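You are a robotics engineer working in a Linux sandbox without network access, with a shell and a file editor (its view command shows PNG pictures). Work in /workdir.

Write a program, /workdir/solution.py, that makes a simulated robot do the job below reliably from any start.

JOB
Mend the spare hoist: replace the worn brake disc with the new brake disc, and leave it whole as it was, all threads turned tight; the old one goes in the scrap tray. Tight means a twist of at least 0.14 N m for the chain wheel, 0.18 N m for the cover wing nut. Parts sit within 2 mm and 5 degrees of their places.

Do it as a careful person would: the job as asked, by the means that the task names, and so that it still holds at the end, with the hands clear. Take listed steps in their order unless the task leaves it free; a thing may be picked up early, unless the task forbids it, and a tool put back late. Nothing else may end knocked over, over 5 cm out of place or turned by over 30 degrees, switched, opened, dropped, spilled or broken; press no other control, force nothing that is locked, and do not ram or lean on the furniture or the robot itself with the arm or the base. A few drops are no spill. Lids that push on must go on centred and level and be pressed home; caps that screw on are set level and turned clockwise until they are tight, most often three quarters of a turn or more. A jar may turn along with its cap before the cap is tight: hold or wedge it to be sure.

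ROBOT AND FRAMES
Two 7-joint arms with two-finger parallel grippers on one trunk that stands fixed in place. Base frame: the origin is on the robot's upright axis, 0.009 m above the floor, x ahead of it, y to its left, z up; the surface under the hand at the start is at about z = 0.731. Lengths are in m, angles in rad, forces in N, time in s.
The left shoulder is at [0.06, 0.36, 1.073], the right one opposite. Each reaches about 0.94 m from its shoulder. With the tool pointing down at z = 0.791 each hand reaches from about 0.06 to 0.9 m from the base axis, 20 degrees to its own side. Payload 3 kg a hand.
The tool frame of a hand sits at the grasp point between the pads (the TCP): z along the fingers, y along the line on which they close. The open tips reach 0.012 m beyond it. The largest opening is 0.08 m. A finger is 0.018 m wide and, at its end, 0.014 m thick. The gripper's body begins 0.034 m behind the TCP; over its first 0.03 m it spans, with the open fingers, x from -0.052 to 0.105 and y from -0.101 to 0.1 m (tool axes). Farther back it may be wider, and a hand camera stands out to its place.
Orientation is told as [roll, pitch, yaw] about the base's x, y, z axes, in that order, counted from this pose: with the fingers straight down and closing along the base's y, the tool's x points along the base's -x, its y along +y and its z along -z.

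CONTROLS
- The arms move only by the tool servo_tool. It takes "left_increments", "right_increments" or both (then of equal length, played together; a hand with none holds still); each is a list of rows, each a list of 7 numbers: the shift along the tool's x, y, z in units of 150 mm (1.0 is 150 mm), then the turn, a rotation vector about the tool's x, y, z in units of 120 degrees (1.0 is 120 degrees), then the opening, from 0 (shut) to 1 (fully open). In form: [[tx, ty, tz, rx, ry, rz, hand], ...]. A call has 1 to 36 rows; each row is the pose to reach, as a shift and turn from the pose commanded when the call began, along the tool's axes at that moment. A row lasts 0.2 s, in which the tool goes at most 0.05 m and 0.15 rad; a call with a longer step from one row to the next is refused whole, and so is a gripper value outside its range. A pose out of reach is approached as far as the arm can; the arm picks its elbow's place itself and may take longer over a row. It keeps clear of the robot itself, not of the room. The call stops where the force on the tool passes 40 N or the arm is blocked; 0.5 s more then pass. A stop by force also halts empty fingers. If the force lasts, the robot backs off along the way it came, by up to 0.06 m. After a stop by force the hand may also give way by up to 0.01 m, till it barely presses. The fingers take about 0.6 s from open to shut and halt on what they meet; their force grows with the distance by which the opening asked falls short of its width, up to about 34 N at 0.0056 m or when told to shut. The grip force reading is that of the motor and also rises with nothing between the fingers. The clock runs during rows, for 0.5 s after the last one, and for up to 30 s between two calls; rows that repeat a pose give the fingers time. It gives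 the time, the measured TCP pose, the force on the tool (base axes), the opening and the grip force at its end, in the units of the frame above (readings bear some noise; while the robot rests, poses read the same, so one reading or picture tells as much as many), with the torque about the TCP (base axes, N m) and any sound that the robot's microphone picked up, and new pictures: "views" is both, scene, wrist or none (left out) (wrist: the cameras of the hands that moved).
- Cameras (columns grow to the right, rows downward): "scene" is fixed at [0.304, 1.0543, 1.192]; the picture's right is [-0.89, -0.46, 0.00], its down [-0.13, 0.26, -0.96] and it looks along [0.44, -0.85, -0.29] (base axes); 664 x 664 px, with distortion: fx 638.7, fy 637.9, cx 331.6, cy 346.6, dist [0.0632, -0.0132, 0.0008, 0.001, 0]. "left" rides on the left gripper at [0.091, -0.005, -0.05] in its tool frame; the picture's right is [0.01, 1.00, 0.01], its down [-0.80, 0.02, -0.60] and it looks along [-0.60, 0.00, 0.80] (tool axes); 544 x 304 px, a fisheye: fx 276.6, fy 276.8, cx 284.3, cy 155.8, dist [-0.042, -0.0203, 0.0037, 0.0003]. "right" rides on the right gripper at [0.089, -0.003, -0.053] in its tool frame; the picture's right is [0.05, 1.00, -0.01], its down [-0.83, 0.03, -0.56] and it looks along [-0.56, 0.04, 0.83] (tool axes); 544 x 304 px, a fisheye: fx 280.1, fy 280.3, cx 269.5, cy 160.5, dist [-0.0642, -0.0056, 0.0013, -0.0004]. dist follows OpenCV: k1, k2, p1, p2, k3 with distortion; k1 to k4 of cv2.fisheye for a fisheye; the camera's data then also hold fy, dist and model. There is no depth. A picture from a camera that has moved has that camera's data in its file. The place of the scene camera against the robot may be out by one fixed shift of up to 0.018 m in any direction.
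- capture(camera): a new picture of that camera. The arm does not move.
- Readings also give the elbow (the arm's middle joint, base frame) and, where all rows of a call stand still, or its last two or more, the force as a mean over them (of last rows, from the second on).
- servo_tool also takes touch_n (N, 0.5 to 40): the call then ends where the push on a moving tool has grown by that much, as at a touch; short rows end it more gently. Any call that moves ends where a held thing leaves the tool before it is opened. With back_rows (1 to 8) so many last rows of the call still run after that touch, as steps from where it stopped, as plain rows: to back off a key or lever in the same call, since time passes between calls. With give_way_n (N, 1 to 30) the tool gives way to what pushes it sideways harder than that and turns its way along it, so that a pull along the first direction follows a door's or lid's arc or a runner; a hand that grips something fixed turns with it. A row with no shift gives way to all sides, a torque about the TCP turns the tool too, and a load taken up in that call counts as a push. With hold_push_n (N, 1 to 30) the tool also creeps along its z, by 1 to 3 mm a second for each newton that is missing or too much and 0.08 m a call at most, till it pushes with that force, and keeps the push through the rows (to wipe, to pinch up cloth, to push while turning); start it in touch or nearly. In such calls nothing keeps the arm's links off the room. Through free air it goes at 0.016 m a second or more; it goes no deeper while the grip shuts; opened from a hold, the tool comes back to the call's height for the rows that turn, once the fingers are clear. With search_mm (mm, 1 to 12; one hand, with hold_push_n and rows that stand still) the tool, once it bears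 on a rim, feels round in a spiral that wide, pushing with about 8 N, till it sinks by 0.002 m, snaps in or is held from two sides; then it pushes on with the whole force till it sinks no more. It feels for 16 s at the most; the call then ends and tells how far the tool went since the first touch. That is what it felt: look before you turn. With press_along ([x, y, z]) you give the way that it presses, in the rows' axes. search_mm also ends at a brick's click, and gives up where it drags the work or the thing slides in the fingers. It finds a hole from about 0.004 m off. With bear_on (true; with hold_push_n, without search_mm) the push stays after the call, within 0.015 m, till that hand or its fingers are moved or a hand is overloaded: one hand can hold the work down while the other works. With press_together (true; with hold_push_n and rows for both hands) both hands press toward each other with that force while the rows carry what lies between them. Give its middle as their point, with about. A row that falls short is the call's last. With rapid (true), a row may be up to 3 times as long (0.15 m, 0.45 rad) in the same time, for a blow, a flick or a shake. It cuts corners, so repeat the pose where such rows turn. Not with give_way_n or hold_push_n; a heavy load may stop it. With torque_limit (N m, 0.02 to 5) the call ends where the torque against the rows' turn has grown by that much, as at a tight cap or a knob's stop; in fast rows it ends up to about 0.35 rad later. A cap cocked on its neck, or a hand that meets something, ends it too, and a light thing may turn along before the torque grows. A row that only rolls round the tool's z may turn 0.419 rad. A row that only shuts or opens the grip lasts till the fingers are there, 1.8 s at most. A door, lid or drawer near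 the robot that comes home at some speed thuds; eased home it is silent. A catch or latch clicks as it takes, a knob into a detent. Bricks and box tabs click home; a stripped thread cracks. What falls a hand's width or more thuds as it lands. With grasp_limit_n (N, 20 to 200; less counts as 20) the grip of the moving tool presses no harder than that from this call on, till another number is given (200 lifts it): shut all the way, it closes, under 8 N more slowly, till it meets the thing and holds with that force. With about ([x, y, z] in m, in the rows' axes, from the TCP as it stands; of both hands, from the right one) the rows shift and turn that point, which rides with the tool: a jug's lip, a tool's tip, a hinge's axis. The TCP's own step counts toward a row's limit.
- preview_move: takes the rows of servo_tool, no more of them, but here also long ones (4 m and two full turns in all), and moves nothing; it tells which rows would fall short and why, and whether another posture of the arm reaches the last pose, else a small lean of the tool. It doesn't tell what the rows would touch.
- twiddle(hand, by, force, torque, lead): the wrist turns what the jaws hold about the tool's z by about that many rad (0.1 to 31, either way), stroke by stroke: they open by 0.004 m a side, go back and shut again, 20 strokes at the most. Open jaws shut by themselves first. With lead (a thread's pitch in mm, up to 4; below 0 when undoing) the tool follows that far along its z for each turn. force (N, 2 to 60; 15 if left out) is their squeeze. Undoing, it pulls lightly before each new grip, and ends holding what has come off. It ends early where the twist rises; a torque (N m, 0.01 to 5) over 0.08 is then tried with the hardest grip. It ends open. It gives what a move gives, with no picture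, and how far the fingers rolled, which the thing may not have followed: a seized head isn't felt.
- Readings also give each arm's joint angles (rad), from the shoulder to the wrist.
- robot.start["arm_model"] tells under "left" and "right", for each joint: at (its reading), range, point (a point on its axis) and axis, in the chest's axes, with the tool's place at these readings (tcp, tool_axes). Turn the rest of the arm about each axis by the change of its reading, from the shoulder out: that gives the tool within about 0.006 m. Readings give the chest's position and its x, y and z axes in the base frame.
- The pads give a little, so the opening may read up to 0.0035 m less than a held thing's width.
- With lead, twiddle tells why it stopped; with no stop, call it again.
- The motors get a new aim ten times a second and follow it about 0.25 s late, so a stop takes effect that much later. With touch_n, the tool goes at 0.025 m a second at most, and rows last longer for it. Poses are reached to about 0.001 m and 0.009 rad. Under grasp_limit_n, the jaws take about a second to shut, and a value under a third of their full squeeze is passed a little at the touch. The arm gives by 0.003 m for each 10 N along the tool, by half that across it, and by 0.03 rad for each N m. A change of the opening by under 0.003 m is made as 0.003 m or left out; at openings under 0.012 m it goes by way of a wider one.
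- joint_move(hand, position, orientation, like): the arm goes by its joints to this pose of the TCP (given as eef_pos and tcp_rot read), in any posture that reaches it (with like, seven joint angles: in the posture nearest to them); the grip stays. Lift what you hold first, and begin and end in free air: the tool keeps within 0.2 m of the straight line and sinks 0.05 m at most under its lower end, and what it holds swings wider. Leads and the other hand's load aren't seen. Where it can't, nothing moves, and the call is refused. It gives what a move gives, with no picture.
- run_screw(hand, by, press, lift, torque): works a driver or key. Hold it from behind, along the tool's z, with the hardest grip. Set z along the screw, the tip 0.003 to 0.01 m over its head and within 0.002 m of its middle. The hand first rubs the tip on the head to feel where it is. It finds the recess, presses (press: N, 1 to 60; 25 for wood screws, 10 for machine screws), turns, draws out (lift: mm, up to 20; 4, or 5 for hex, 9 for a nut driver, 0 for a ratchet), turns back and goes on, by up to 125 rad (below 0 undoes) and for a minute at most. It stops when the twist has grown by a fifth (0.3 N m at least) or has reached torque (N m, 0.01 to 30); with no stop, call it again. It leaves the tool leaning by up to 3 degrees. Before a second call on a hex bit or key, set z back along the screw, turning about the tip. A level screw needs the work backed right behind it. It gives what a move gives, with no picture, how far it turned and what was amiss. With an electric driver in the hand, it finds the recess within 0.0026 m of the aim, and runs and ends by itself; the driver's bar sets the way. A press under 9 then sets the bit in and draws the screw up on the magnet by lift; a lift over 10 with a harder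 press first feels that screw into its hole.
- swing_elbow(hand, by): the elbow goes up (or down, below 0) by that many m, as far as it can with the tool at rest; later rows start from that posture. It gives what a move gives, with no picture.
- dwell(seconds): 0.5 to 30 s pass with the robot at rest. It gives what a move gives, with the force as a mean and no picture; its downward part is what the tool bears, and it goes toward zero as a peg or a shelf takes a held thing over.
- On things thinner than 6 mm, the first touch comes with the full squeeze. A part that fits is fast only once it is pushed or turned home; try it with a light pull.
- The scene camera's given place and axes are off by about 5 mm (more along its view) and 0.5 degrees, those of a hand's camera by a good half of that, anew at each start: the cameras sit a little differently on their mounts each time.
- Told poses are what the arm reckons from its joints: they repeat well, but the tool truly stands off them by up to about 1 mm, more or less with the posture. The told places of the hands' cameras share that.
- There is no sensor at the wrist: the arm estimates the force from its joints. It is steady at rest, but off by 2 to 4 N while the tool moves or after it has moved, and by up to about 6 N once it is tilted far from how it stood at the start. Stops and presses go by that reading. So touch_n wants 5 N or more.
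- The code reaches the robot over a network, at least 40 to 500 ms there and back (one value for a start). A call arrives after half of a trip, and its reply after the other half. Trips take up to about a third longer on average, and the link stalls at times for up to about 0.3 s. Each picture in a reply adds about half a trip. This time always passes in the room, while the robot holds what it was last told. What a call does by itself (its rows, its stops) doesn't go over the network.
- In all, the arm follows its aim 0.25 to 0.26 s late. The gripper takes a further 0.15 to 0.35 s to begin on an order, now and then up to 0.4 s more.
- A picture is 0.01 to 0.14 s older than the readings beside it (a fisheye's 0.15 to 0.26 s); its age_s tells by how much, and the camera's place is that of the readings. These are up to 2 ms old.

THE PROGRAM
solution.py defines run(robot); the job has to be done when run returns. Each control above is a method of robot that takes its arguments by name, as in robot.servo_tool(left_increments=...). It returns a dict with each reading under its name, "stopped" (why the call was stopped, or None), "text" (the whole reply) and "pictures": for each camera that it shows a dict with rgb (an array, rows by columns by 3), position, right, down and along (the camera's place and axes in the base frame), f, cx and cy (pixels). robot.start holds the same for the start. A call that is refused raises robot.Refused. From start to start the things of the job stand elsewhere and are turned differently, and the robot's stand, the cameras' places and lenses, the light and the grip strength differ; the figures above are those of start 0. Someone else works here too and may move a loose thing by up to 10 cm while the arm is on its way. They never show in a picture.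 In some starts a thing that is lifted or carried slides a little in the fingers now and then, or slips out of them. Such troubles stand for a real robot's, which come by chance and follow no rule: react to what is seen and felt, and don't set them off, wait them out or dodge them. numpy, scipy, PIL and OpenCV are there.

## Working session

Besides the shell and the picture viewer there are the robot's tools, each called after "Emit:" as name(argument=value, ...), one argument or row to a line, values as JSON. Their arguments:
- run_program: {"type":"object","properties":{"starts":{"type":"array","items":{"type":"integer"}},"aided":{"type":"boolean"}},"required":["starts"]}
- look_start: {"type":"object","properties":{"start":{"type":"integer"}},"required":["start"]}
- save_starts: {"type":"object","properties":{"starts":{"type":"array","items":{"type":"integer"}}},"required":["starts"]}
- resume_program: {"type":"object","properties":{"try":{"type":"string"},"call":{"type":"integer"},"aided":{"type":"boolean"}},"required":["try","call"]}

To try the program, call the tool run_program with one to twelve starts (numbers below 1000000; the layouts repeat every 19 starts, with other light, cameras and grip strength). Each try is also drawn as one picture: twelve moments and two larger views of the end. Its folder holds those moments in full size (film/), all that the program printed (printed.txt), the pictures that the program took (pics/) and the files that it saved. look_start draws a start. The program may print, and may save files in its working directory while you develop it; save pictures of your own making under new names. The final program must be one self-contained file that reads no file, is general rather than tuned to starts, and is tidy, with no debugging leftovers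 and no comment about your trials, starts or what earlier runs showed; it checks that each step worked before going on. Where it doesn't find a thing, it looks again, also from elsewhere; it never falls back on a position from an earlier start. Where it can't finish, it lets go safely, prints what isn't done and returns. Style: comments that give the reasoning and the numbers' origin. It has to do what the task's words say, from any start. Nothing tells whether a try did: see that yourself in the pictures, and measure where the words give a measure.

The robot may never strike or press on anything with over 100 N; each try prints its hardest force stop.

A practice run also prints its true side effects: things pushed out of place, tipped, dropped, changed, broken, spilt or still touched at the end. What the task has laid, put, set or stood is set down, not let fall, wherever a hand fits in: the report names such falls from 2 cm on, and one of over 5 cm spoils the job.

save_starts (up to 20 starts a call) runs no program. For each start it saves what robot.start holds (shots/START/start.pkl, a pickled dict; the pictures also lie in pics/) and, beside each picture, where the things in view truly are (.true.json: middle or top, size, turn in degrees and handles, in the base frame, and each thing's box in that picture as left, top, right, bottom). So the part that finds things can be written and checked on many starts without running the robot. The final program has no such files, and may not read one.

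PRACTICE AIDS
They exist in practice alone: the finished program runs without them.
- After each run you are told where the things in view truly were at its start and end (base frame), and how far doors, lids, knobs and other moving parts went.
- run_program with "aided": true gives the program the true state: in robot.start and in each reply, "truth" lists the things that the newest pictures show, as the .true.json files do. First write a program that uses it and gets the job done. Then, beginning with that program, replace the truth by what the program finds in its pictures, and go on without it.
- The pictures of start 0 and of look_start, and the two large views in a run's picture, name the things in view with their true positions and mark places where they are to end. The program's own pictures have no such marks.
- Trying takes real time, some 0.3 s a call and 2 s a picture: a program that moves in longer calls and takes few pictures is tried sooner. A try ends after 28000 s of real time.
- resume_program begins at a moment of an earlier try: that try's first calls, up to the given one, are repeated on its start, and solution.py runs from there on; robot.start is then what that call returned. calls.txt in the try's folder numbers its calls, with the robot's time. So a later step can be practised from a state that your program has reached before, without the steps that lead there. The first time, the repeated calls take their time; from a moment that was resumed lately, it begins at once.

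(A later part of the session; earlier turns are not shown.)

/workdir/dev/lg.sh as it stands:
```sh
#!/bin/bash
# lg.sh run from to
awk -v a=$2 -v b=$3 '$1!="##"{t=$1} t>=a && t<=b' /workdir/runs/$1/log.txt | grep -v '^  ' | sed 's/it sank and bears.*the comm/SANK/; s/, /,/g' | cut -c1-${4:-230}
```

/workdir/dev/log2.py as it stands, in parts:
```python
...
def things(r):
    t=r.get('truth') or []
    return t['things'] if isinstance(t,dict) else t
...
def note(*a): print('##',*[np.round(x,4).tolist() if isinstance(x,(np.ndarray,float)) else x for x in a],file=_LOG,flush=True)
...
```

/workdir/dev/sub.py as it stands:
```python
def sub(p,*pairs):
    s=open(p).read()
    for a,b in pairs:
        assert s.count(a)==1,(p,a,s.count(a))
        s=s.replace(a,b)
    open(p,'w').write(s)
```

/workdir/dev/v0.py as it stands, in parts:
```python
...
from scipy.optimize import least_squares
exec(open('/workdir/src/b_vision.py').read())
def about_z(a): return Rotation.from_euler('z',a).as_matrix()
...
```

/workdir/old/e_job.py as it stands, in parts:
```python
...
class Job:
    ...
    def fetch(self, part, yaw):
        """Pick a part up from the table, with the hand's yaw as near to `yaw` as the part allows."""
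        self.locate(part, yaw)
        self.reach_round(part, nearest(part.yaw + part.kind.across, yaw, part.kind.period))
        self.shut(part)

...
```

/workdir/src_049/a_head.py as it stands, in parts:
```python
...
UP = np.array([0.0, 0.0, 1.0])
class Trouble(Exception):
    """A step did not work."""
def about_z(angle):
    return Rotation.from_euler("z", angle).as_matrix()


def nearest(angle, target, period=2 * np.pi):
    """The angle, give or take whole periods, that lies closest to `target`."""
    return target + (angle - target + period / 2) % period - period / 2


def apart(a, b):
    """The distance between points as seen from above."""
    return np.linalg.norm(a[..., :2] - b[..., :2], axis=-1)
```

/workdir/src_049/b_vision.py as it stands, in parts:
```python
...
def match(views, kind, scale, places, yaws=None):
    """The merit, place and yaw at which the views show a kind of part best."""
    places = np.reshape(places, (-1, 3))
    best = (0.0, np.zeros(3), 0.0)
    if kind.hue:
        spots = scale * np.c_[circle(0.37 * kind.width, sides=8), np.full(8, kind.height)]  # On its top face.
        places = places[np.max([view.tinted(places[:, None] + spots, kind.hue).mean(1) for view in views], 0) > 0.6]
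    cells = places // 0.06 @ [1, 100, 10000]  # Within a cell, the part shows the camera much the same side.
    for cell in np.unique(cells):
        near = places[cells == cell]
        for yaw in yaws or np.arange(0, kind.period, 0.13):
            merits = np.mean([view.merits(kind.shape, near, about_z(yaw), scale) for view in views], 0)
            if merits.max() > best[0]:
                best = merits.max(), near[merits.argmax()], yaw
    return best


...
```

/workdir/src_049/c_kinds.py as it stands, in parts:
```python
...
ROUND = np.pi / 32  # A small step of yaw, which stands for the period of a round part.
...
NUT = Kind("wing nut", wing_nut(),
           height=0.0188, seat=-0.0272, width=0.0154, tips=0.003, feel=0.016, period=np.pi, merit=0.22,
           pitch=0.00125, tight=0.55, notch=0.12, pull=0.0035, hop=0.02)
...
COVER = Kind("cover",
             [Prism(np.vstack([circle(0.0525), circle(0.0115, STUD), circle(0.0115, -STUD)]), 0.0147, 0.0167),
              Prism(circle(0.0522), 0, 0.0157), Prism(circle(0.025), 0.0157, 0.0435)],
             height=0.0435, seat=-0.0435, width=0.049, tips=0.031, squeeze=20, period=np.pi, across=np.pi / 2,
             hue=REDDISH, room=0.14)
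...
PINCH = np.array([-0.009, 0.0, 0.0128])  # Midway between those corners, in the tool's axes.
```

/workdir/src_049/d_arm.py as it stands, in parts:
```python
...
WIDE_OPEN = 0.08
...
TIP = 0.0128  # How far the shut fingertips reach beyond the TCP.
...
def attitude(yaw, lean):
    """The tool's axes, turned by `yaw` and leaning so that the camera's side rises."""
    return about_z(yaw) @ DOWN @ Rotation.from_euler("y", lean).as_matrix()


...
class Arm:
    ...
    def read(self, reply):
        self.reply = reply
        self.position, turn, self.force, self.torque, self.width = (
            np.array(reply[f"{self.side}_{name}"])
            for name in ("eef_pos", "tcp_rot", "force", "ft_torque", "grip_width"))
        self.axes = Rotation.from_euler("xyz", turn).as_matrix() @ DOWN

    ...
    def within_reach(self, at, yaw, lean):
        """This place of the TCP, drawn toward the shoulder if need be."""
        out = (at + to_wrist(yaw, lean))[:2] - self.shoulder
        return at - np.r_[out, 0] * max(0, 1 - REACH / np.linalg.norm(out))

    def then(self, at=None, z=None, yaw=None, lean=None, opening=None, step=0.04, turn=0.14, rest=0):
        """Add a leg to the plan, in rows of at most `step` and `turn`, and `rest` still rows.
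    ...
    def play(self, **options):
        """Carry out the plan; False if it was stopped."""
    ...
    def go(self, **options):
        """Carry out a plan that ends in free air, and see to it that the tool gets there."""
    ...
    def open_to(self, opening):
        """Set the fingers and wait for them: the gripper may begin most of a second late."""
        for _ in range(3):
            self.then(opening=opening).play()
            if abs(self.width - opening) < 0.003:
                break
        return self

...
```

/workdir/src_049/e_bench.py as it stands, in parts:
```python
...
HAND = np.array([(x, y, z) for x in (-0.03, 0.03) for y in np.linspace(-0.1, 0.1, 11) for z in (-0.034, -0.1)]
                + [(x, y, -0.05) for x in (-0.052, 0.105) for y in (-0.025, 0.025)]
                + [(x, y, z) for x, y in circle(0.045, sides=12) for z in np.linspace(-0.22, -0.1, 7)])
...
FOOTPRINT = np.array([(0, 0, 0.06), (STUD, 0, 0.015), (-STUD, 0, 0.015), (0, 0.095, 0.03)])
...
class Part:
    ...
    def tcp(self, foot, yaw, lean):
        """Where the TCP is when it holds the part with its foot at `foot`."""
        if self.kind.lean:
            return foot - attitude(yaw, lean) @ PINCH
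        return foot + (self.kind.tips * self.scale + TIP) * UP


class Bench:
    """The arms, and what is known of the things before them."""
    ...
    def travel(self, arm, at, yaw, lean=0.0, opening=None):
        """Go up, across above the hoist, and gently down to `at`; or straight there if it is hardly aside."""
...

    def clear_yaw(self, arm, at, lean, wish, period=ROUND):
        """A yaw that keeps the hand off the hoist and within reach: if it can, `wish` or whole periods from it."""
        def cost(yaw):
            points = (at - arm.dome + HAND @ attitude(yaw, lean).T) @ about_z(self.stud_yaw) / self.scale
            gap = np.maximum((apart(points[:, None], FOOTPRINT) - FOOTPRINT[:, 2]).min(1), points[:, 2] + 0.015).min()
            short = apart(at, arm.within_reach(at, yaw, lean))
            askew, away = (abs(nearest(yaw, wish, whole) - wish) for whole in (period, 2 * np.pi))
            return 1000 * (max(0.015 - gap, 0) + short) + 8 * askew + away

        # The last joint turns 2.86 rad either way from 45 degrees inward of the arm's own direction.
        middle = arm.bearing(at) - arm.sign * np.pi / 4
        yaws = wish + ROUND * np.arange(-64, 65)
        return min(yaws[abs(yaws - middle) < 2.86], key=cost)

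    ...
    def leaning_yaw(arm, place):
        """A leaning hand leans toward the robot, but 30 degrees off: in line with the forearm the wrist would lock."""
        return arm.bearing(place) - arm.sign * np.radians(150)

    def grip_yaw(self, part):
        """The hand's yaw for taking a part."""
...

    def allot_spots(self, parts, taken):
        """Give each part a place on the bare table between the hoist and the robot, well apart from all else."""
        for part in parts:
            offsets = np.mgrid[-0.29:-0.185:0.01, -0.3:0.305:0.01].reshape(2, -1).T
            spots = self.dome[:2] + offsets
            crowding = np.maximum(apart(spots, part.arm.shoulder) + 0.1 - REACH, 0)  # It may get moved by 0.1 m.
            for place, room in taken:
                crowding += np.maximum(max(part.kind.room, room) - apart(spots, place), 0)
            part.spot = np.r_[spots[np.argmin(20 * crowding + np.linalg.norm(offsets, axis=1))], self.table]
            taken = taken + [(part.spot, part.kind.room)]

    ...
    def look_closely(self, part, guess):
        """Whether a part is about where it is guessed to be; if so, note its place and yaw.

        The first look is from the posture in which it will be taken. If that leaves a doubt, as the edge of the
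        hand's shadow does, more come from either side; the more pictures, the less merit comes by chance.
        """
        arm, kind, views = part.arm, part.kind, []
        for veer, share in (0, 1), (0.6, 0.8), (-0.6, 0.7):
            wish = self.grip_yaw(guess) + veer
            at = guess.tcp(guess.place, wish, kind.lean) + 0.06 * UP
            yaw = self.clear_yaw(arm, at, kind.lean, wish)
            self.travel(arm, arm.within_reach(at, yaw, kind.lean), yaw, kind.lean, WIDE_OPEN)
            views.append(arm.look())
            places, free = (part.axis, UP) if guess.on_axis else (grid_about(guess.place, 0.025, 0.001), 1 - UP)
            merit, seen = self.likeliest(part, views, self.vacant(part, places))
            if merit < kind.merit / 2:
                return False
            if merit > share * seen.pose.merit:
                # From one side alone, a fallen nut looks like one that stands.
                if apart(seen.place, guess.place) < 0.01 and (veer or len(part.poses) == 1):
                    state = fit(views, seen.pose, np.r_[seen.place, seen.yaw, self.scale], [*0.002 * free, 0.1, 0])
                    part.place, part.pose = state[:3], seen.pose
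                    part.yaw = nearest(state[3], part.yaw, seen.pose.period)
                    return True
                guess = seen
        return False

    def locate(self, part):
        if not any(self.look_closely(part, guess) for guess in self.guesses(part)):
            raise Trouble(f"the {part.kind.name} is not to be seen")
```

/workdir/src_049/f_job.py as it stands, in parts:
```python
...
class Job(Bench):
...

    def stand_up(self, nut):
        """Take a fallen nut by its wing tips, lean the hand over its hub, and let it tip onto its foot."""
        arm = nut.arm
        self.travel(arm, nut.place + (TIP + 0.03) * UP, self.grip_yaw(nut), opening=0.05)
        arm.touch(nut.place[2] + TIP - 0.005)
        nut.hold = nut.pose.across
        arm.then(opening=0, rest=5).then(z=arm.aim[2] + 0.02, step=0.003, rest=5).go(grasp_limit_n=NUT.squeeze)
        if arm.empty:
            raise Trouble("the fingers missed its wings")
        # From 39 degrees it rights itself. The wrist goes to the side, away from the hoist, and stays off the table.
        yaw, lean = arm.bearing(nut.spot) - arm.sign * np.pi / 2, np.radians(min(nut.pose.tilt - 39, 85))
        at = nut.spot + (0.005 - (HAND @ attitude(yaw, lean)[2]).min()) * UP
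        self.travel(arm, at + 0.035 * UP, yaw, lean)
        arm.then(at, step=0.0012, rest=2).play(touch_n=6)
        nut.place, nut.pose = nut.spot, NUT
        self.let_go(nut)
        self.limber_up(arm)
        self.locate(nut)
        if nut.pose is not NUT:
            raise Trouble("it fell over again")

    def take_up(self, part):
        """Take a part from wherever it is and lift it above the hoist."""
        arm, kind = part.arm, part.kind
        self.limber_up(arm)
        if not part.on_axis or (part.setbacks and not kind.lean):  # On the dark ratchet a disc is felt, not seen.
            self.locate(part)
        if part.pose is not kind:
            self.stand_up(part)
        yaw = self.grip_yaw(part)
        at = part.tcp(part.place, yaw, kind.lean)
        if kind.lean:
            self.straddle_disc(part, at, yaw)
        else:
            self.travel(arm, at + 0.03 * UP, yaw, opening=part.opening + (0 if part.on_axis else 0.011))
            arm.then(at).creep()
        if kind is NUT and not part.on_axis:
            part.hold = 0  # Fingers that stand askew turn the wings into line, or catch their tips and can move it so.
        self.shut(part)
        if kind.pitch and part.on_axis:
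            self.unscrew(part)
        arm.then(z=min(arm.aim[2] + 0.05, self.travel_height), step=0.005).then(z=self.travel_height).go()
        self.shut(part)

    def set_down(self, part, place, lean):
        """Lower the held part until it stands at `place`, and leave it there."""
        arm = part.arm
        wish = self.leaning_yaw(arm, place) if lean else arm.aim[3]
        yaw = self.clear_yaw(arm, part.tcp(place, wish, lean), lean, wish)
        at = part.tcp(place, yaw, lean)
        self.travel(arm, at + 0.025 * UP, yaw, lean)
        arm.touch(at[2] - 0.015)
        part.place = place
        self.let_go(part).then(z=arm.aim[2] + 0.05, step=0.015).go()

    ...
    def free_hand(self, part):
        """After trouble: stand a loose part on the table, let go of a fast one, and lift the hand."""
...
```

```bash
cd /workdir && python3 - <<'E'
exec(open('dev/sub.py').read())
sub('src/b_vision.py',("    if kind.hue:\n        spots","    if kind.hue and len(places):\n        spots"))
sub('src/e_bench.py',
('''        if self.kind.lean:
            return foot - attitude(yaw, lean) @ PINCH
        return foot + (self.kind.tips * self.scale + TIP) * UP
''','''        if lean > 0:
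            return foot - attitude(yaw, lean) @ PINCH
        return foot + self.kind.tips * self.scale * UP - TIP * attitude(yaw, lean)[:, 2]
'''),
('''    def clear_yaw(self, arm, at, lean, wish, period=ROUND):
        """A yaw that keeps the hand off the hoist and within reach: if it can, `wish` or whole periods from it."""
        def cost(yaw):
            points = (at - arm.dome + HAND @ attitude(yaw, lean).T) @ about_z(self.stud_yaw) / self.scale
            gap = np.maximum((apart(points[:, None], FOOTPRINT) - FOOTPRINT[:, 2]).min(1), points[:, 2] + 0.015).min()
            short = apart(at, arm.within_reach(at, yaw, lean))
            askew, away = (abs(nearest(yaw, wish, whole) - wish) for whole in (period, 2 * np.pi))
            return 1000 * (max(0.015 - gap, 0) + short) + 8 * askew + away
''','''    def gap(self, at, yaw, lean):
        """How far a hand stays off the hoist."""
        points = (at - self.dome + HAND @ attitude(yaw, lean).T) @ about_z(self.stud_yaw) / self.scale
        return np.maximum((apart(points[:, None], FOOTPRINT) - FOOTPRINT[:, 2]).min(1), points[:, 2] + 0.015).min()

    def clear_yaw(self, arm, at, lean, wish, period=ROUND):
        """A yaw that keeps the hand off the hoist and within reach: if it can, `wish` or whole periods from it."""
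        def cost(yaw):
            short = apart(at, arm.within_reach(at, yaw, lean))
            askew, away = (abs(nearest(yaw, wish, whole) - wish) for whole in (period, 2 * np.pi))
            return 1000 * (max(0.015 - self.gap(at, yaw, lean), 0) + short) + 8 * askew + away
'''),
('''            at = guess.tcp(guess.place, wish, kind.lean) + 0.06 * UP
''','''            at = guess.tcp(guess.place, wish, kind.lean) + 0.06 * UP
            if at[2] < self.dome[2]:  # Beside the hoist the hand keeps its distance.
                at += (at - self.dome) * (1 - UP) * max(0.14 / apart(at, self.dome) - 1, 0)
'''),
('''    def allot_spots(''','''    def cramped(self, part):
        """Whether a part lies too close beside the hoist to be taken in the usual way."""
        yaw, lean = self.grip_yaw(part), part.kind.lean
        return not part.on_axis and self.gap(part.tcp(part.place, yaw, lean), yaw, lean) < 0.01

    def allot_spots('''))
sub('src/f_job.py',
('''    def stand_up(self, nut):''','''    def fetch(self, part):
        """Move a cramped part to its spot. The hand leans back from the hoist as far as its camera allows."""
        arm, lean = part.arm, -0.38
        facing = nearest(self.stud_yaw, np.arctan2(*(self.dome - part.place)[1::-1]), np.pi / 2)
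        yaw = self.clear_yaw(arm, part.tcp(part.place, facing, lean), lean, facing)  # Square to the base plate.
        at = part.tcp(part.place, yaw, lean) + 0.003 * UP
        self.travel(arm, at + 0.03 * UP, yaw, lean, min(part.opening + 0.016, WIDE_OPEN))
        arm.then(at, step=0.0012).play(touch_n=8)
        part.hold = yaw - part.yaw
        arm.then(opening=0, rest=5).play(grasp_limit_n=part.kind.squeeze)
        if arm.empty:
            raise Trouble("the fingers missed it")
        self.set_down(part, part.spot, lean)
        self.locate(part)

    def stand_up(self, nut):'''),
('''        if part.pose is not kind:
            self.stand_up(part)''','''        if self.cramped(part):
            self.fetch(part)
        if part.pose is not kind:
            self.stand_up(part)'''),
("wish = self.leaning_yaw(arm, place) if lean else arm.aim[3]","wish = self.leaning_yaw(arm, place) if lean > 0 else arm.aim[3]"))
E
cat > dev/drop6.py <<'E'


# drops in motion over the hoist's edge, on the way back
_so=Job.slip_on; _dropped={}
def _truth(self,part,tag):
    T=[o for c in ('scene',part.arm.side) for o in things(part.arm.robot.capture(camera=c)) if part.kind.name.split()[0] in o['name'] and part.kind.name.split()[-1] in o['name'] and (part.kind is not COVER or 'nut' not in o['name'])]
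    out={(*((np.array(o['centre'])-self.dome)@about_z(self.stud_yaw))[:2].round(3).tolist(),round(o['foot_top_z'][0]-self.table,3),o['tilt']) for o in T}
    note(tag,part.kind.name,str(out))
def _slip_on(self,part,yaw):
    if _dropped.get(id(part),0)>=(2 if part.kind is NUT else 1) or part.kind is COVER: return _so(self,part,yaw)
    _dropped[id(part)]=_dropped.get(id(part),0)+1; arm=part.arm
    if not hasattr(self,'rng'): self.rng=np.random.default_rng(int(self.dome[0]*1e7))
    part.place = part.seat + part.entry * UP
    goal=part.tcp(part.place,yaw,part.kind.lean); goal[2]=self.travel_height
    d=goal-arm.aim[:3]; d[2]=0; d/=np.linalg.norm(d)
    r=self.rng.uniform(0.03,0.12)
    arm.then(goal-d*(r+0.16),yaw=yaw).go()
    arm.then(goal-d*(r+0.081)).then(goal-d*(r-0.038),opening=part.opening).then(rest=3).play()
    arm.open_to(0); arm.then(rest=8).play()
    _truth(self,part,'DROP %.3f'%r)
    raise Trouble("EMULATED DROP")
Job.slip_on=_slip_on
VEERS=VEERS[:6]
_co=Job.carry_out
_loc=Bench.locate
class GiveUp(Exception): pass
def _locate(self,part):
    try: _loc(self,part)
    except Trouble as t:
        if 'not to be seen' in str(t): raise GiveUp
        raise
Bench.locate=_locate
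def _carry_out(self,step,part):
    try: _co(self,step,part)
    except (Trouble,GiveUp) as t:
        _truth(self,part,'DROP LOST'); print('LOST',part.kind.name); self.free_hand(part)
Job.carry_out=_carry_out
_p=print
def print(*a,**k):
    if a and str(a[0]).startswith('Trouble with the '): _p(a[0][17:].replace('EMULATED ',''),end=' ')
    else: _p(*a,**k)
E
dev/mk.sh dev/log2.py dev/drop6.py
```

```text
1294 solution.py
```

Emit:
run_program(
  starts=[169,0,5,8,14,17,3,11],
  aided=true,
)

```text
start 169: the program ran to its end; ended at 3278 s after 1208 calls; force stops 0; side effects: none; picture: runs/050_start169/film.png
truly, at the start (base frame, m): bronze backing ring middle [0.724, -0.003, 0.83], turned -97.0 degrees; ratchet middle [0.724, -0.003, 0.837], turned -97.0 degrees; new brake disc middle [0.725, 0.228, 0.759], turned -88.0 degrees; hoist cover middle [0.724, -0.003, 0.879], turned -97.0 degrees; chain wheel middle [0.724, -0.003, 0.864], turned -97.0 degrees; cover wing nut middle [0.732, 0.06, 0.885], turned 165.0 degrees; cover wing nut middle [0.716, -0.067, 0.883], turned -97.0 degrees; worn brake disc middle [0.724, -0.003, 0.844], turned -97.0 degrees; hoist scrap top [0.806, -0.294, 0.744], turned -98.0 degrees; disc rest middle [0.73, 0.229, 0.748], turned -69.0 degrees
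truly, at the end (base frame, m): bronze backing ring middle [0.724, -0.003, 0.83], turned -97.0 degrees; ratchet middle [0.724, -0.003, 0.837], turned -97.0 degrees; new brake disc middle [0.725, -0.003, 0.844], turned -13.0 degrees; hoist cover middle [0.724, -0.004, 0.879], turned -98.0 degrees; chain wheel middle [0.374, 0.049, 0.757], turned -111.0 degrees; shaft cap middle [0.653, 0.039, 0.764], turned -89.0 degrees; cover wing nut middle [0.396, -0.001, 0.749], turned -179.0 degrees; cover wing nut middle [0.653, -0.116, 0.749], turned -22.0 degrees; worn brake disc middle [0.806, -0.292, 0.747], turned -115.0 degrees; hoist scrap top [0.806, -0.294, 0.744], turned -98.0 degrees
new disc: DROP. chain wheel: DROP. LOST chain wheel
shaft cap: DROP. LOST shaft cap
wing nut: DROP. wing nut: it fell over again. wing nut: it slipped out of the left hand. wing nut: DROP. wing nut: the left hand met something on its way. wing nut: the left hand met something on its way. LOST wing nut
wing nut: DROP. wing nut: the right hand met something on its way. wing nut: the right hand met something on its way. wing nut: the right hand met something on its way. wing nut: the right hand met something on its way. wing nut: the right hand met something on its way. LOST wing nut
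The hoist is mended.

start 0: the program ran to its end; ended at 5809 s after 1737 calls; force stops 0; side effects: none; picture: runs/050_start0/film.png
truly, at the start (base frame, m): bronze backing ring middle [0.732, 0.133, 0.819], turned -85.0 degrees; ratchet middle [0.732, 0.133, 0.826], turned -85.0 degrees; new brake disc middle [0.721, 0.386, 0.75], turned 64.0 degrees; hoist cover middle [0.732, 0.133, 0.868], turned -85.0 degrees; chain wheel middle [0.732, 0.133, 0.853], turned -85.0 degrees; cover wing nut middle [0.726, 0.195, 0.873], turned 176.0 degrees; cover wing nut middle [0.738, 0.071, 0.872], turned -91.0 degrees; worn brake disc middle [0.732, 0.133, 0.833], turned -85.0 degrees; hoist scrap top [0.646, -0.1, 0.735], turned -69.0 degrees; scrap tray middle [0.646, -0.1, 0.745], turned -69.0 degrees
truly, at the end (base frame, m): bronze backing ring middle [0.732, 0.133, 0.819], turned -85.0 degrees; ratchet middle [0.732, 0.133, 0.826], turned -85.0 degrees; new brake disc middle [0.732, 0.133, 0.833], turned -40.0 degrees; hoist cover middle [0.731, 0.134, 0.868], turned -85.0 degrees; chain wheel middle [0.54, 0.113, 0.748], turned 148.0 degrees; shaft cap middle [0.687, 0.157, 0.818], turned -88.0 degrees; cover wing nut middle [0.598, 0.114, 0.739], turned -171.0 degrees; cover wing nut middle [0.662, 0.177, 0.757], turned 21.0 degrees; worn brake disc middle [0.648, -0.099, 0.738], turned -95.0 degrees; hoist scrap top [0.646, -0.1, 0.735], turned -69.0 degrees
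new disc: DROP. new disc: it is not on the shaft. chain wheel: DROP. chain wheel: the left hand met something on its way. chain wheel: the left hand met something on its way. chain wheel: the left hand met something on its way. chain wheel: the left hand met something on its way. chain wheel: the left hand met something on its way. LOST chain wheel
shaft cap: DROP. LOST shaft cap
wing nut: DROP. wing nut: the left hand met something on its way. wing nut: the left hand met something on its way. wing nut: the left hand cannot reach [0.821 0.19  0.807]. wing nut: the fingers missed its wings. LOST wing nut
wing nut: DROP. LOST wing nut
The hoist is mended.

start 5: the program ran to its end; ended at 2829 s after 1185 calls; force stops 0; side effects: none; picture: runs/050_start5/film.png
truly, at the start (base frame, m): bronze backing ring middle [0.747, -0.075, 0.829], turned -96.0 degrees; ratchet middle [0.747, -0.075, 0.836], turned -96.0 degrees; new brake disc middle [0.848, 0.182, 0.76], turned 49.0 degrees; hoist cover middle [0.747, -0.075, 0.877], turned -96.0 degrees; chain wheel middle [0.747, -0.075, 0.862], turned -96.0 degrees; cover wing nut middle [0.753, -0.013, 0.88], turned -96.0 degrees; cover wing nut middle [0.74, -0.136, 0.88], turned -96.0 degrees; hoist scrap top [0.795, -0.31, 0.746], turned -94.0 degrees
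truly, at the end (base frame, m): bronze backing ring middle [0.747, -0.075, 0.829], turned -96.0 degrees; ratchet middle [0.747, -0.075, 0.836], turned -96.0 degrees; new brake disc middle [0.912, 0.007, 0.745], turned 164.0 degrees; hoist cover middle [0.747, -0.075, 0.877], turned -96.0 degrees; chain wheel middle [0.747, -0.075, 0.862], turned 145.0 degrees; shaft cap middle [0.747, -0.075, 0.886], turned 9.0 degrees; cover wing nut middle [0.753, -0.013, 0.88], turned 106.0 degrees; cover wing nut middle [0.74, -0.136, 0.88], turned 104.0 degrees; worn brake disc middle [0.795, -0.309, 0.749], turned -116.0 degrees; hoist scrap top [0.795, -0.31, 0.746], turned -94.0 degrees
new disc: DROP. LOST new disc
chain wheel: DROP. shaft cap: DROP. wing nut: DROP. wing nut: DROP. wing nut: DROP. wing nut: DROP. The hoist is mended.

start 8: the program ran to its end; ended at 1063 s after 440 calls; force stops 1, the hardest at 92 N; side effects: none; picture: runs/050_start8/film.png
truly, at the start (base frame, m): bronze backing ring middle [0.704, 0.124, 0.821], turned -88.0 degrees; ratchet middle [0.704, 0.124, 0.828], turned -88.0 degrees; new brake disc middle [0.543, 0.299, 0.753], turned 75.0 degrees; hoist cover middle [0.704, 0.124, 0.869], turned -88.0 degrees; chain wheel middle [0.704, 0.124, 0.855], turned -88.0 degrees; cover wing nut middle [0.702, 0.186, 0.873], turned -88.0 degrees; cover wing nut middle [0.706, 0.062, 0.873], turned -88.0 degrees; worn brake disc middle [0.704, 0.124, 0.835], turned -88.0 degrees; hoist scrap top [0.588, -0.172, 0.737], turned -87.0 degrees; scrap tray middle [0.588, -0.172, 0.746], turned -87.0 degrees; disc rest middle [0.542, 0.298, 0.742], turned -85.0 degrees
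truly, at the end (base frame, m): bronze backing ring middle [0.704, 0.124, 0.821], turned -89.0 degrees; ratchet middle [0.704, 0.124, 0.828], turned -92.0 degrees; new brake disc middle [0.405, 0.485, 0.736], turned 135.0 degrees; hoist cover middle [0.424, -0.096, 0.755], turned -88.0 degrees; chain wheel middle [0.514, 0.124, 0.75], turned -180.0 degrees; shaft cap middle [0.515, 0.013, 0.741], turned -88.0 degrees; cover wing nut middle [0.424, 0.053, 0.743], turned -159.0 degrees; cover wing nut middle [0.413, 0.173, 0.743], turned -159.0 degrees; worn brake disc middle [0.587, -0.171, 0.74], turned -95.0 degrees; hoist scrap top [0.588, -0.172, 0.737], turned -87.0 degrees; disc rest middle [0.542, 0.298, 0.742], turned -85.0 degrees
new disc: DROP. new disc: it is not on the shaft. new disc: the left hand cannot reach [0.409 0.414 0.771]. new disc: the left hand cannot reach [0.415 0.414 0.95 ]. new disc: the left hand cannot reach [0.377 0.428 0.95 ]. new disc: the left hand cannot reach [0.373 0.429 0.95 ]. LOST new disc
Stopped: the left hand cannot reach [0.373 0.43  0.95 ]. Not done: lay on the new disc, screw on the chain wheel, press on the shaft cap, lay on the cover, screw on the wing nut, screw on the wing nut.

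start 14: the program ran to its end; ended at 4025 s after 1286 calls; force stops 0; side effects: none; picture: runs/050_start14/film.png
truly, at the start (base frame, m): bronze backing ring middle [0.728, 0.088, 0.839], turned -97.0 degrees; ratchet middle [0.728, 0.088, 0.847], turned -97.0 degrees; new brake disc middle [0.798, 0.233, 0.767], turned -127.0 degrees; hoist cover middle [0.728, 0.088, 0.891], turned -97.0 degrees; chain wheel middle [0.728, 0.088, 0.875], turned -97.0 degrees; cover wing nut middle [0.735, 0.154, 0.895], turned -133.0 degrees; cover wing nut middle [0.72, 0.023, 0.897], turned -38.0 degrees; worn brake disc middle [0.728, 0.088, 0.854], turned -97.0 degrees; hoist scrap top [0.757, -0.297, 0.751], turned -143.0 degrees; disc rest middle [0.803, 0.235, 0.755], turned -106.0 degrees
truly, at the end (base frame, m): bronze backing ring middle [0.728, 0.089, 0.839], turned -96.0 degrees; ratchet middle [0.728, 0.089, 0.847], turned -96.0 degrees; new brake disc middle [0.727, 0.088, 0.854], turned 1.0 degrees; hoist cover middle [0.729, 0.089, 0.891], turned -97.0 degrees; chain wheel middle [0.728, 0.088, 0.875], turned -87.0 degrees; shaft cap middle [0.653, 0.131, 0.772], turned -98.0 degrees; cover wing nut middle [0.735, 0.154, 0.894], turned -84.0 degrees; cover wing nut middle [0.764, -0.041, 0.755], turned 124.0 degrees; worn brake disc middle [0.76, -0.297, 0.754], turned -115.0 degrees; hoist scrap top [0.757, -0.297, 0.751], turned -143.0 degrees
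new disc: DROP. new disc: the fingers missed it. new disc: the fingers did not close on it squarely. chain wheel: DROP. chain wheel: the left hand cannot reach [0.607 0.088 0.785]. shaft cap: DROP. LOST shaft cap
wing nut: DROP. wing nut: DROP. wing nut: DROP. wing nut: it fell over again. wing nut: it fell over again. wing nut: DROP. wing nut: the left hand met something on its way. wing nut: the left hand met something on its way. LOST wing nut
The hoist is mended.

start 17: the program ran to its end; ended at 4614 s after 1645 calls; force stops 0; side effects: none; picture: runs/050_start17/film.png
truly, at the start (base frame, m): bronze backing ring middle [0.724, -0.003, 0.83], turned -97.0 degrees; ratchet middle [0.724, -0.003, 0.837], turned -97.0 degrees; new brake disc middle [0.725, 0.228, 0.759], turned -88.0 degrees; hoist cover middle [0.724, -0.003, 0.879], turned -97.0 degrees; chain wheel middle [0.724, -0.003, 0.864], turned -97.0 degrees; cover wing nut middle [0.732, 0.06, 0.885], turned 165.0 degrees; cover wing nut middle [0.716, -0.067, 0.883], turned -97.0 degrees; worn brake disc middle [0.724, -0.003, 0.844], turned -97.0 degrees; hoist scrap top [0.806, -0.294, 0.744], turned -98.0 degrees; disc rest middle [0.73, 0.229, 0.748], turned -69.0 degrees
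truly, at the end (base frame, m): 
new disc: DROP. LOST new disc
chain wheel: DROP. chain wheel: the left hand met something on its way. chain wheel: the left hand met something on its way. chain wheel: the left hand met something on its way. chain wheel: the left hand met something on its way. chain wheel: the left hand met something on its way. LOST chain wheel
shaft cap: DROP. shaft cap: it does not go on. LOST shaft cap
wing nut: DROP. wing nut: it slipped out of the left hand. wing nut: DROP. wing nut: DROP. wing nut: the right hand met something on its way. wing nut: the right hand met something on its way. wing nut: the right hand met something on its way. wing nut: the right hand met something on its way. wing nut: the right hand met something on its way. LOST wing nut
The hoist is mended.

start 3: the program ran to its end; ended at 5637 s after 1707 calls; force stops 1, the hardest at 40 N; side effects: none; picture: runs/050_start3/film.png
truly, at the start (base frame, m): bronze backing ring middle [0.727, -0.095, 0.829], turned -94.0 degrees; ratchet middle [0.727, -0.095, 0.836], turned -94.0 degrees; new brake disc middle [0.703, 0.089, 0.761], turned 80.0 degrees; hoist cover middle [0.727, -0.095, 0.877], turned -94.0 degrees; chain wheel middle [0.727, -0.095, 0.863], turned -94.0 degrees; cover wing nut middle [0.731, -0.034, 0.883], turned 132.0 degrees; cover wing nut middle [0.722, -0.157, 0.881], turned -94.0 degrees; worn brake disc middle [0.727, -0.095, 0.843], turned -94.0 degrees; hoist scrap top [0.85, -0.327, 0.747], turned -98.0 degrees; disc rest middle [0.703, 0.089, 0.751], turned -100.0 degrees
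truly, at the end (base frame, m): 
new disc: DROP. new disc: the left hand felt nothing beneath it. new disc: the left hand felt nothing beneath it. new disc: the left hand felt nothing beneath it. new disc: the left hand felt nothing beneath it. new disc: the left hand felt nothing beneath it. LOST new disc
chain wheel: DROP. chain wheel: the right hand met something on its way. chain wheel: the right hand met something on its way. chain wheel: the right hand met something on its way. chain wheel: the right hand met something on its way. chain wheel: the right hand met something on its way. LOST chain wheel
shaft cap: the right hand cannot reach [0.512 0.021 0.757]. shaft cap: the right hand cannot reach [0.512 0.021 0.757]. shaft cap: DROP. LOST shaft cap
wing nut: DROP. wing nut: the fingers missed it. wing nut: the right hand met something on its way. wing nut: the right hand met something on its way. wing nut: the right hand met something on its way. wing nut: the right hand met something on its way. LOST wing nut
wing nut: DROP. wing nut: DROP. The hoist is mended.

start 11: the program ran to its end; ended at 2784 s after 1126 calls; force stops 2, the hardest at 58 N; side effects: none; picture: runs/050_start11/film.png
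truly, at the start (base frame, m): bronze backing ring middle [0.653, -0.028, 0.831], turned -92.0 degrees; ratchet middle [0.653, -0.028, 0.838], turned -92.0 degrees; new brake disc middle [0.609, 0.228, 0.763], turned 86.0 degrees; hoist cover middle [0.653, -0.028, 0.88], turned -92.0 degrees; chain wheel middle [0.653, -0.028, 0.865], turned -92.0 degrees; cover wing nut middle [0.655, 0.034, 0.884], turned 16.0 degrees; cover wing nut middle [0.651, -0.09, 0.885], turned -84.0 degrees; worn brake disc middle [0.653, -0.028, 0.846], turned -92.0 degrees; hoist scrap top [0.562, -0.351, 0.747], turned -128.0 degrees; scrap tray middle [0.562, -0.351, 0.757], turned -128.0 degrees; disc rest middle [0.612, 0.227, 0.752], turned -94.0 degrees
truly, at the end (base frame, m): bronze backing ring middle [0.653, -0.028, 0.831], turned -92.0 degrees; ratchet middle [0.653, -0.028, 0.838], turned -92.0 degrees; new brake disc middle [0.654, -0.028, 0.846], turned -23.0 degrees; hoist cover middle [0.654, -0.028, 0.88], turned -92.0 degrees; chain wheel middle [0.653, -0.028, 0.865], turned 16.0 degrees; cover wing nut middle [0.655, 0.034, 0.884], turned 61.0 degrees; cover wing nut middle [0.651, -0.09, 0.884], turned -172.0 degrees; worn brake disc middle [0.563, -0.349, 0.75], turned -119.0 degrees; hoist scrap top [0.562, -0.351, 0.747], turned -128.0 degrees; scrap tray middle [0.562, -0.351, 0.757], turned -128.0 degrees
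chain wheel: it slipped out of the right hand. new disc: DROP. new disc: the fingers did not close on it squarely. new disc: the fingers did not close on it squarely. new disc: the fingers did not close on it squarely. chain wheel: DROP. shaft cap: DROP. wing nut: DROP. wing nut: DROP. wing nut: DROP. wing nut: DROP. The hoist is mended.
```

```bash
cd /workdir && grep -h "## DROP" runs/050_*/log.txt | sed 's/np.float64//g' | sort -k4,5 -s | cut -c4-150; grep -n "passed its limit" runs/050_*/log.txt | cut -c1-260
```

```text
DROP 0.075 chain wheel {(0.004, -0.2, (-0.0), 180)}
DROP LOST chain wheel {(0.004, -0.2, (-0.0), 180)}
DROP 0.113 chain wheel {(0.016, -0.157, (0.0), 0)}
DROP 0.070 chain wheel {(0.014, -0.119, (-0.004), 12)}
DROP 0.067 chain wheel set()
DROP LOST chain wheel set()
DROP 0.065 chain wheel {(0.024, -0.245, (0.001), 180)}
DROP LOST chain wheel set()
DROP 0.109 chain wheel set()
DROP LOST chain wheel set()
DROP 0.119 chain wheel {(0.014, -0.132, (0.001), 0)}
DROP 0.040 new disc {(-0.201, 0.001, (-0.002), 168)}
DROP 0.114 new disc {(-0.129, -0.023, (0.001), 0)}
DROP 0.062 new disc {(-0.118, 0.109, (-0.002), 19)}
DROP 0.084 new disc {(-0.094, -0.11, (0.0), 0)}
DROP 0.031 new disc {(-0.059, -0.004, (0.082), 0)}
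DROP LOST new disc {(-0.059, -0.004, (0.082), 0)}
DROP 0.108 new disc set()
DROP LOST new disc set()
DROP 0.044 new disc {(-0.098, 0.157, (0.001), 180)}
DROP LOST new disc {(-0.098, 0.157, (0.001), 180)}
DROP 0.037 new disc {(-0.025, -0.106, (-0.001), 180)}
DROP LOST new disc {(-0.368, -0.29, (-0.001), 180)}
DROP 0.038 shaft cap {(-0.027, -0.043, (0.079), 0)}
DROP LOST shaft cap {(-0.027, -0.043, (0.079), 0)}
DROP 0.077 shaft cap {(0.06, -0.106, (0.001), 0)}
DROP 0.057 shaft cap {(-0.034, -0.079, (0.019), 0)}
DROP LOST shaft cap {(-0.034, -0.079, (0.019), 0)}
DROP 0.083 shaft cap set()
DROP LOST shaft cap set()
DROP 0.060 shaft cap set()
DROP LOST shaft cap set()
DROP 0.078 shaft cap set()
DROP LOST shaft cap set()
DROP 0.111 shaft cap {(-0.077, -0.101, (0.001), 0)}
DROP 0.097 wing nut {(0.007, -0.135, (-0.006), 90), (-0.216, -0.169, (-0.0), 0)}
DROP LOST wing nut {(0.007, -0.135, (-0.006), 90), (-0.216, -0.169, (-0.0), 0)}
DROP 0.090 wing nut {(-0.05, -0.066, (0.017), 0), (0.007, -0.135, (-0.006), 90)}
DROP LOST wing nut {(-0.05, -0.066, (0.017), 0), (0.007, -0.135, (-0.006), 90)}
DROP 0.093 wing nut {(0.079, -0.278, (0.0), 0), (-0.112, -0.129, (-0.005), 124)}
DROP 0.076 wing nut {(0.079, -0.278, (0.0), 0), (-0.102, -0.286, (-0.005), 124)}
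DROP 0.088 wing nut {(0.071, -0.127, (0.0), 0), (-0.062, -0.0, (0.131), 0)}
DROP 0.111 wing nut {(-0.062, -0.0, (0.131), 0), (0.069, -0.143, (0.0), 0)}
DROP 0.058 wing nut {(0.22, -0.166, (0.001), 0), (0.05, -0.247, (-0.005), 124)}
DROP 0.060 wing nut {(-0.063, -0.196, (-0.005), 124), (0.22, -0.166, (0.001), 0)}
DROP 0.040 wing nut {(0.153, 0.013, (-0.005), 90), (-0.066, 0.0, (0.139), 0)}
DROP 0.041 wing nut {(-0.066, 0.0, (0.139), 0), (0.125, 0.051, (-0.005), 90)}
DROP LOST wing nut {(-0.066, 0.0, (0.139), 0), (0.125, 0.051, (-0.005), 90)}
DROP 0.066 wing nut set()
DROP 0.078 wing nut {(0.036, -0.327, (0.0), 0), (0.221, -0.166, (0.0), 0)}
DROP LOST wing nut {(0.036, -0.327, (0.0), 0), (0.221, -0.166, (0.0), 0)}
DROP 0.073 wing nut {(0.036, -0.327, (0.0), 0), (0.12, -0.058, (0.0), 0)}
DROP LOST wing nut {(0.036, -0.327, (0.0), 0), (0.12, -0.058, (0.0), 0)}
DROP 0.058 wing nut set()
DROP 0.035 wing nut set()
DROP 0.039 wing nut set()
DROP LOST wing nut set()
DROP 0.051 wing nut set()
DROP LOST wing nut set()
DROP 0.093 wing nut set()
DROP 0.075 wing nut set()
DROP 0.120 wing nut {(0.219, -0.168, (0.001), 0), (0.003, -0.102, (-0.004), 124)}
DROP 0.107 wing nut {(0.219, -0.168, (0.001), 0), (-0.019, -0.159, (-0.005), 90)}
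DROP 0.074 wing nut {(-0.062, 0.001, (0.13), 0), (0.152, -0.059, (-0.004), 124)}
DROP 0.038 wing nut {(-0.062, 0.001, (0.13), 0), (0.125, -0.022, (-0.004), 124)}
runs/050_start11/log.txt:725:923 L free_hand/let_go/open_to p=[0.6381, 0.1037, 0.7646] r=[0.003, 0.579, 0.838] F=[0.9, 1.8, 0.3] Tz=0.00 w=0.0514/0 j=[0.1, 0.2, 0.4, 1.0, 0.8] the force on the tool passed its limit at 52 N (the readings  [('new', 0.647, 0.094,
runs/050_start11/log.txt:748:970 L free_hand/let_go/open_to p=[0.6432, 0.1027, 0.7677] r=[-0.004, 0.583, 0.756] F=[0.4, 4.8, 4.6] Tz=0.29 w=0.0499/0 j=[0.1, 0.2, 0.4, 1.1, 0.8] the force on the tool passed its limit at 58 N (the readings  
runs/050_start3/log.txt:843:1244 R screw_on/take_up/creep p=[0.4125, -0.057, 0.7838] r=[0.0, 0.0, 1.925] F=[-0.2, 0.9, -1.0] Tz=0.11 w=0.0595/0 j=[0.6, 0.1, -0.1, 0.3, -1.1] the force on the tool passed its limit at 40 N (the readings  
runs/050_start8/log.txt:611:801 R take_up/straddle_disc/feel_top/touch p=[0.7044, 0.1236, 0.8528] r=[0.0, 0.573, -3.121] F=[-0.7, 0.3, 3.1] Tz=-0.04 w=0.0355/0 j=[0.5, 0.2, -1.0, 0.6, -1.8] the force on the tool passed its limit at 92 N (the readings  [('ring'
```

```bash
cd /workdir && t=$(grep "passed its limit\|blocked" runs/050_start8/log.txt | head -1 | cut -d' ' -f1); echo $t; dev/lg.sh 050_start8 $((t-45)) $((t+25)) 210
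```

```text
801
762 L put_aside/set_down/travel/creep p=[0.5142,0.124,0.7964] r=[0.0,0.001,0.372] F=[-0.6,0.2,-3.3] Tz=-0.07 w=0.035/34 j=[0.6,-0.1,0.1,0.4,0.8]   [('wheel',0.514,0.124,0.759,-180.0,0)]
768 L put_aside/set_down/touch p=[0.5145,0.124,0.7709] r=[0.0,0.001,0.372] F=[-1.5,-1.0,-2.7] Tz=-0.02 w=0.035/34 j=[0.6,-0.1,0.1,0.3,0.8] TOUCH  [('wheel',0.514,0.124,0.733,-180.0,0)]
769 L put_aside/set_down/touch p=[0.5144,0.124,0.7709] r=[0.0,0.001,0.372] F=[-1.3,-1.0,-2.5] Tz=0.00 w=0.035/34 j=[0.6,-0.1,0.1,0.3,0.8] TOUCH  
770 L put_aside/set_down/let_go/open_to p=[0.5145,0.1239,0.771] r=[0.0,0.001,0.372] F=[-1.1,-1.4,0.4] Tz=0.01 w=0.049/0 j=[0.6,-0.1,0.1,0.3,0.8]   
772 L put_aside/set_down p=[0.5141,0.1235,0.8206] r=[0.0,0.001,0.372] F=[0.7,-0.8,-1.7] Tz=-0.28 w=0.049/0 j=[0.6,-0.1,0.1,0.4,0.8]   
774 L <genexpr>/look_closely/travel/creep p=[0.5142,0.1237,0.8311] r=[0.0,0.001,0.372] F=[0.5,0.0,-1.5] Tz=-0.23 w=0.08/0 j=[0.6,-0.1,0.1,0.5,0.8]   
776 L locate/<genexpr>/look_closely/look p=[0.5142,0.1237,0.8311] r=[0.0,0.001,0.372] F=[0.6,0.0,-1.5] Tz=-0.23 w=0.08/0 j=[0.6,-0.1,0.1,0.5,0.8]   
## look 23
## match chain wheel 1 0.4829 [0.5132,0.124,0.7341] 0.0
## fit chain wheel [0.5128,0.1239,0.7341,0.0278,0.9689]
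780 L take_up/limber_up/travel/retire p=[0.3805,0.4808,1.1001] r=[0.0,-0.002,0.002] F=[-2.1,-1.2,0.9] Tz=-0.40 w=0.08/0 j=[0.2,-0.5,-0.4,1.3,-0.0]   
783 R scrap/take_up/limber_up/travel p=[0.6157,-0.3602,1.1002] r=[0.007,0.0,0.002] F=[1.0,0.6,0.0] Tz=0.06 w=0.08/0 j=[-0.2,0.2,0.0,1.2,-0.0]   
785 R take_up/limber_up/travel/creep p=[0.6145,-0.3603,1.1001] r=[0.007,0.0,0.004] F=[0.4,-0.1,1.1] Tz=-0.04 w=0.08/0 j=[-0.2,0.2,0.0,1.2,-0.0]   
787 R scrap/take_up/limber_up/unwind p=[0.45,-0.3601,1.1504] r=[0.0,-0.002,0.002] F=[0.5,0.3,1.2] Tz=0.07 w=0.08/0 j=[0.0,0.0,0.0,1.3,-0.0]   
793 R take_up/straddle_disc/feel_top/travel p=[0.7046,0.1237,0.9487] r=[0.001,0.578,-3.12] F=[-1.0,0.3,0.9] Tz=-0.07 w=0.0355/0 j=[0.5,0.3,-0.9,0.7,-1.9]   
798 R straddle_disc/feel_top/travel/creep p=[0.7047,0.1235,0.8648] r=[0.001,0.578,-3.12] F=[-0.6,0.5,2.4] Tz=-0.02 w=0.0355/0 j=[0.5,0.2,-0.9,0.6,-1.8]   
801 R take_up/straddle_disc/feel_top/touch p=[0.7044,0.1236,0.8528] r=[0.0,0.573,-3.121] F=[-0.7,0.3,3.1] Tz=-0.04 w=0.0355/0 j=[0.5,0.2,-1.0,0.6,-1.8] the force on the tool passed its limit at 92 N (the readin
802 R take_up/straddle_disc/feel_top/touch p=[0.7046,0.1239,0.8528] r=[0.002,0.571,-3.121] F=[-1.2,-1.4,1.8] Tz=0.12 w=0.0355/0 j=[0.5,0.2,-1.0,0.6,-1.8] TOUCH  [('worn',0.704,0.124,0.832,-84.0,0)]
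## feel worn disc -0.6 entry 0.0
804 R scrap/take_up/straddle_disc/open_to p=[0.7049,0.124,0.8563] r=[0.002,0.573,-3.121] F=[-0.7,0.6,0.6] Tz=-0.08 w=0.0586/0 j=[0.5,0.2,-0.9,0.6,-1.8]   
807 R scrap/take_up/straddle_disc p=[0.7047,0.1243,0.8476] r=[0.002,0.573,-3.121] F=[-1.8,0.5,1.6] Tz=0.04 w=0.0586/0 j=[0.5,0.2,-1.0,0.6,-1.8]   
809 R scrap/take_up/shut p=[0.7048,0.1242,0.8477] r=[0.002,0.571,-3.121] F=[-1.9,0.2,2.2] Tz=-0.02 w=0.051/34 j=[0.5,0.2,-1.0,0.6,-1.8]   
813 R scrap/take_up p=[0.7049,0.124,0.9502] r=[0.002,0.571,-3.121] F=[-0.7,0.4,0.1] Tz=0.08 w=0.051/35 j=[0.5,0.3,-0.9,0.7,-1.9]   [('worn',0.704,0.124,0.935,-84.0,0)]
814 R scrap/take_up/shut p=[0.705,0.124,0.9502] r=[0.002,0.571,-3.121] F=[-0.8,0.5,0.1] Tz=0.07 w=0.051/34 j=[0.5,0.3,-0.9,0.7,-1.9]   
817 R scrap/locate_tray/travel p=[0.5199,-0.1553,0.9504] r=[-0.002,0.576,2.969] F=[-1.1,1.6,0.6] Tz=-0.19 w=0.051/34 j=[0.3,0.1,-1.2,0.3,-1.5]   [('worn',0.519,-0.155,0.934,-95.0,0)]
818 R scrap/locate_tray/travel/creep p=[0.52,-0.1552,0.9504] r=[-0.002,0.576,2.969] F=[-1.0,1.7,0.7] Tz=-0.19 w=0.051/34 j=[0.3,0.1,-1.2,0.3,-1.5]   
820 R scrap/locate_tray/look p=[0.52,-0.1552,0.9504] r=[-0.002,0.576,2.969] F=[-1.0,1.7,0.6] Tz=-0.19 w=0.051/34 j=[0.3,0.1,-1.2,0.3,-1.5]   
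## look 24
## trays [0.5869,-0.1706,0.7381]
823 R scrap/set_down/travel p=[0.5914,-0.1713,0.9503] r=[0.0,0.389,2.965] F=[-1.5,0.3,0.4] Tz=-0.09 w=0.051/34 j=[0.2,0.1,-0.6,0.4,-2.1]   [('worn',0.588,-0.171,0.93,-96.0,10)]
```

```bash
cd /workdir && grep -H "passed its limit" runs/0[2-5]*/log.txt | python3 -c "
import sys,re
for l in sys.stdin:
    f,r=l.split(':',1); p=r.split()
    print(f.split('/')[1],p[0],p[2],re.search(r'r=\[[^\]]*\]',r).group(0),re.search(r'w=\S*',r).group(0) if 'w=' in r else '',re.search(r'at (\d+) N',r).group(0))
" | tail -60; sed -n 611p runs/050_start8/log.txt | cut -c230-; ls -d runs/0[3-5]* | wc -l; grep -c "feel worn" runs/0[3-5]*/log.txt | awk -F: '{s+=$2} END{print s}'
```

```text
020_start14 570 locate_disc/locate/travel/go r=[0.005, 0.573, 2.737] w=0.0797/0 at 98 N
024_start14 333 put_aside/set_down/touch r=[-0.002, 0.002, 0.372] w=0.0157/39 at 40 N
026_start1 895 scrap/take_up r=[0.0, 0.578, 3.08] w=0.0578/0 at 40 N
029_start4 504 put_aside/set_down/touch r=[0.0, 0.0, 2.772] w=0.0148/30 at 40 N
032_start12 637 scrap/take_up/shut r=[-0.002, 0.572, 3.037] w=0.051/44 at 44 N
032_start13 735 lay_on/take_up/shut r=[-0.002, 0.576, -2.815] w=0.0559/0 at 40 N
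034_start117 236 put_aside/set_down/touch r=[-0.003, 0.0, 2.772] w=0.0146/38 at 40 N
036_start128 883 screw_on/grip_anew/let_go/open_to r=[0.016, 0.019, -2.768] w=0.0451/1 at 50 N
038_start3 661 put_aside/_set_down/set_down/touch r=[0.0, -0.004, 0.382] w=0.0138/33 at 40 N
039_start143 760 take_up/straddle_disc/feel_top/touch r=[0.0, 0.576, -2.841] w=0.0385/0 at 40 N
043_start145 872 lay_on/check_seat/feel_top/touch r=[-0.001, 0.574, 3.033] w=0.036/0 at 40 N
049_start167 697 scrap/set_down/touch r=[0.0, 0.384, 2.635] w=0.0547/37 at 40 N
050_start11 923 free_hand/let_go/open_to r=[0.003, 0.579, 0.838] w=0.0514/0 at 52 N
050_start11 970 free_hand/let_go/open_to r=[-0.004, 0.583, 0.756] w=0.0499/0 at 58 N
050_start3 1244 screw_on/take_up/creep r=[0.0, 0.0, 1.925] w=0.0595/0 at 40 N
050_start8 801 take_up/straddle_disc/feel_top/touch r=[0.0, 0.573, -3.121] w=0.0355/0 at 92 N
ng', 0.704, 0.124, 0.818, -89.0, 0), ('ratchet', 0.704, 0.124, 0.824, -92.0, 0), ('worn', 0.704, 0.123, 0.832, -85.0, 0)]
141
107
```

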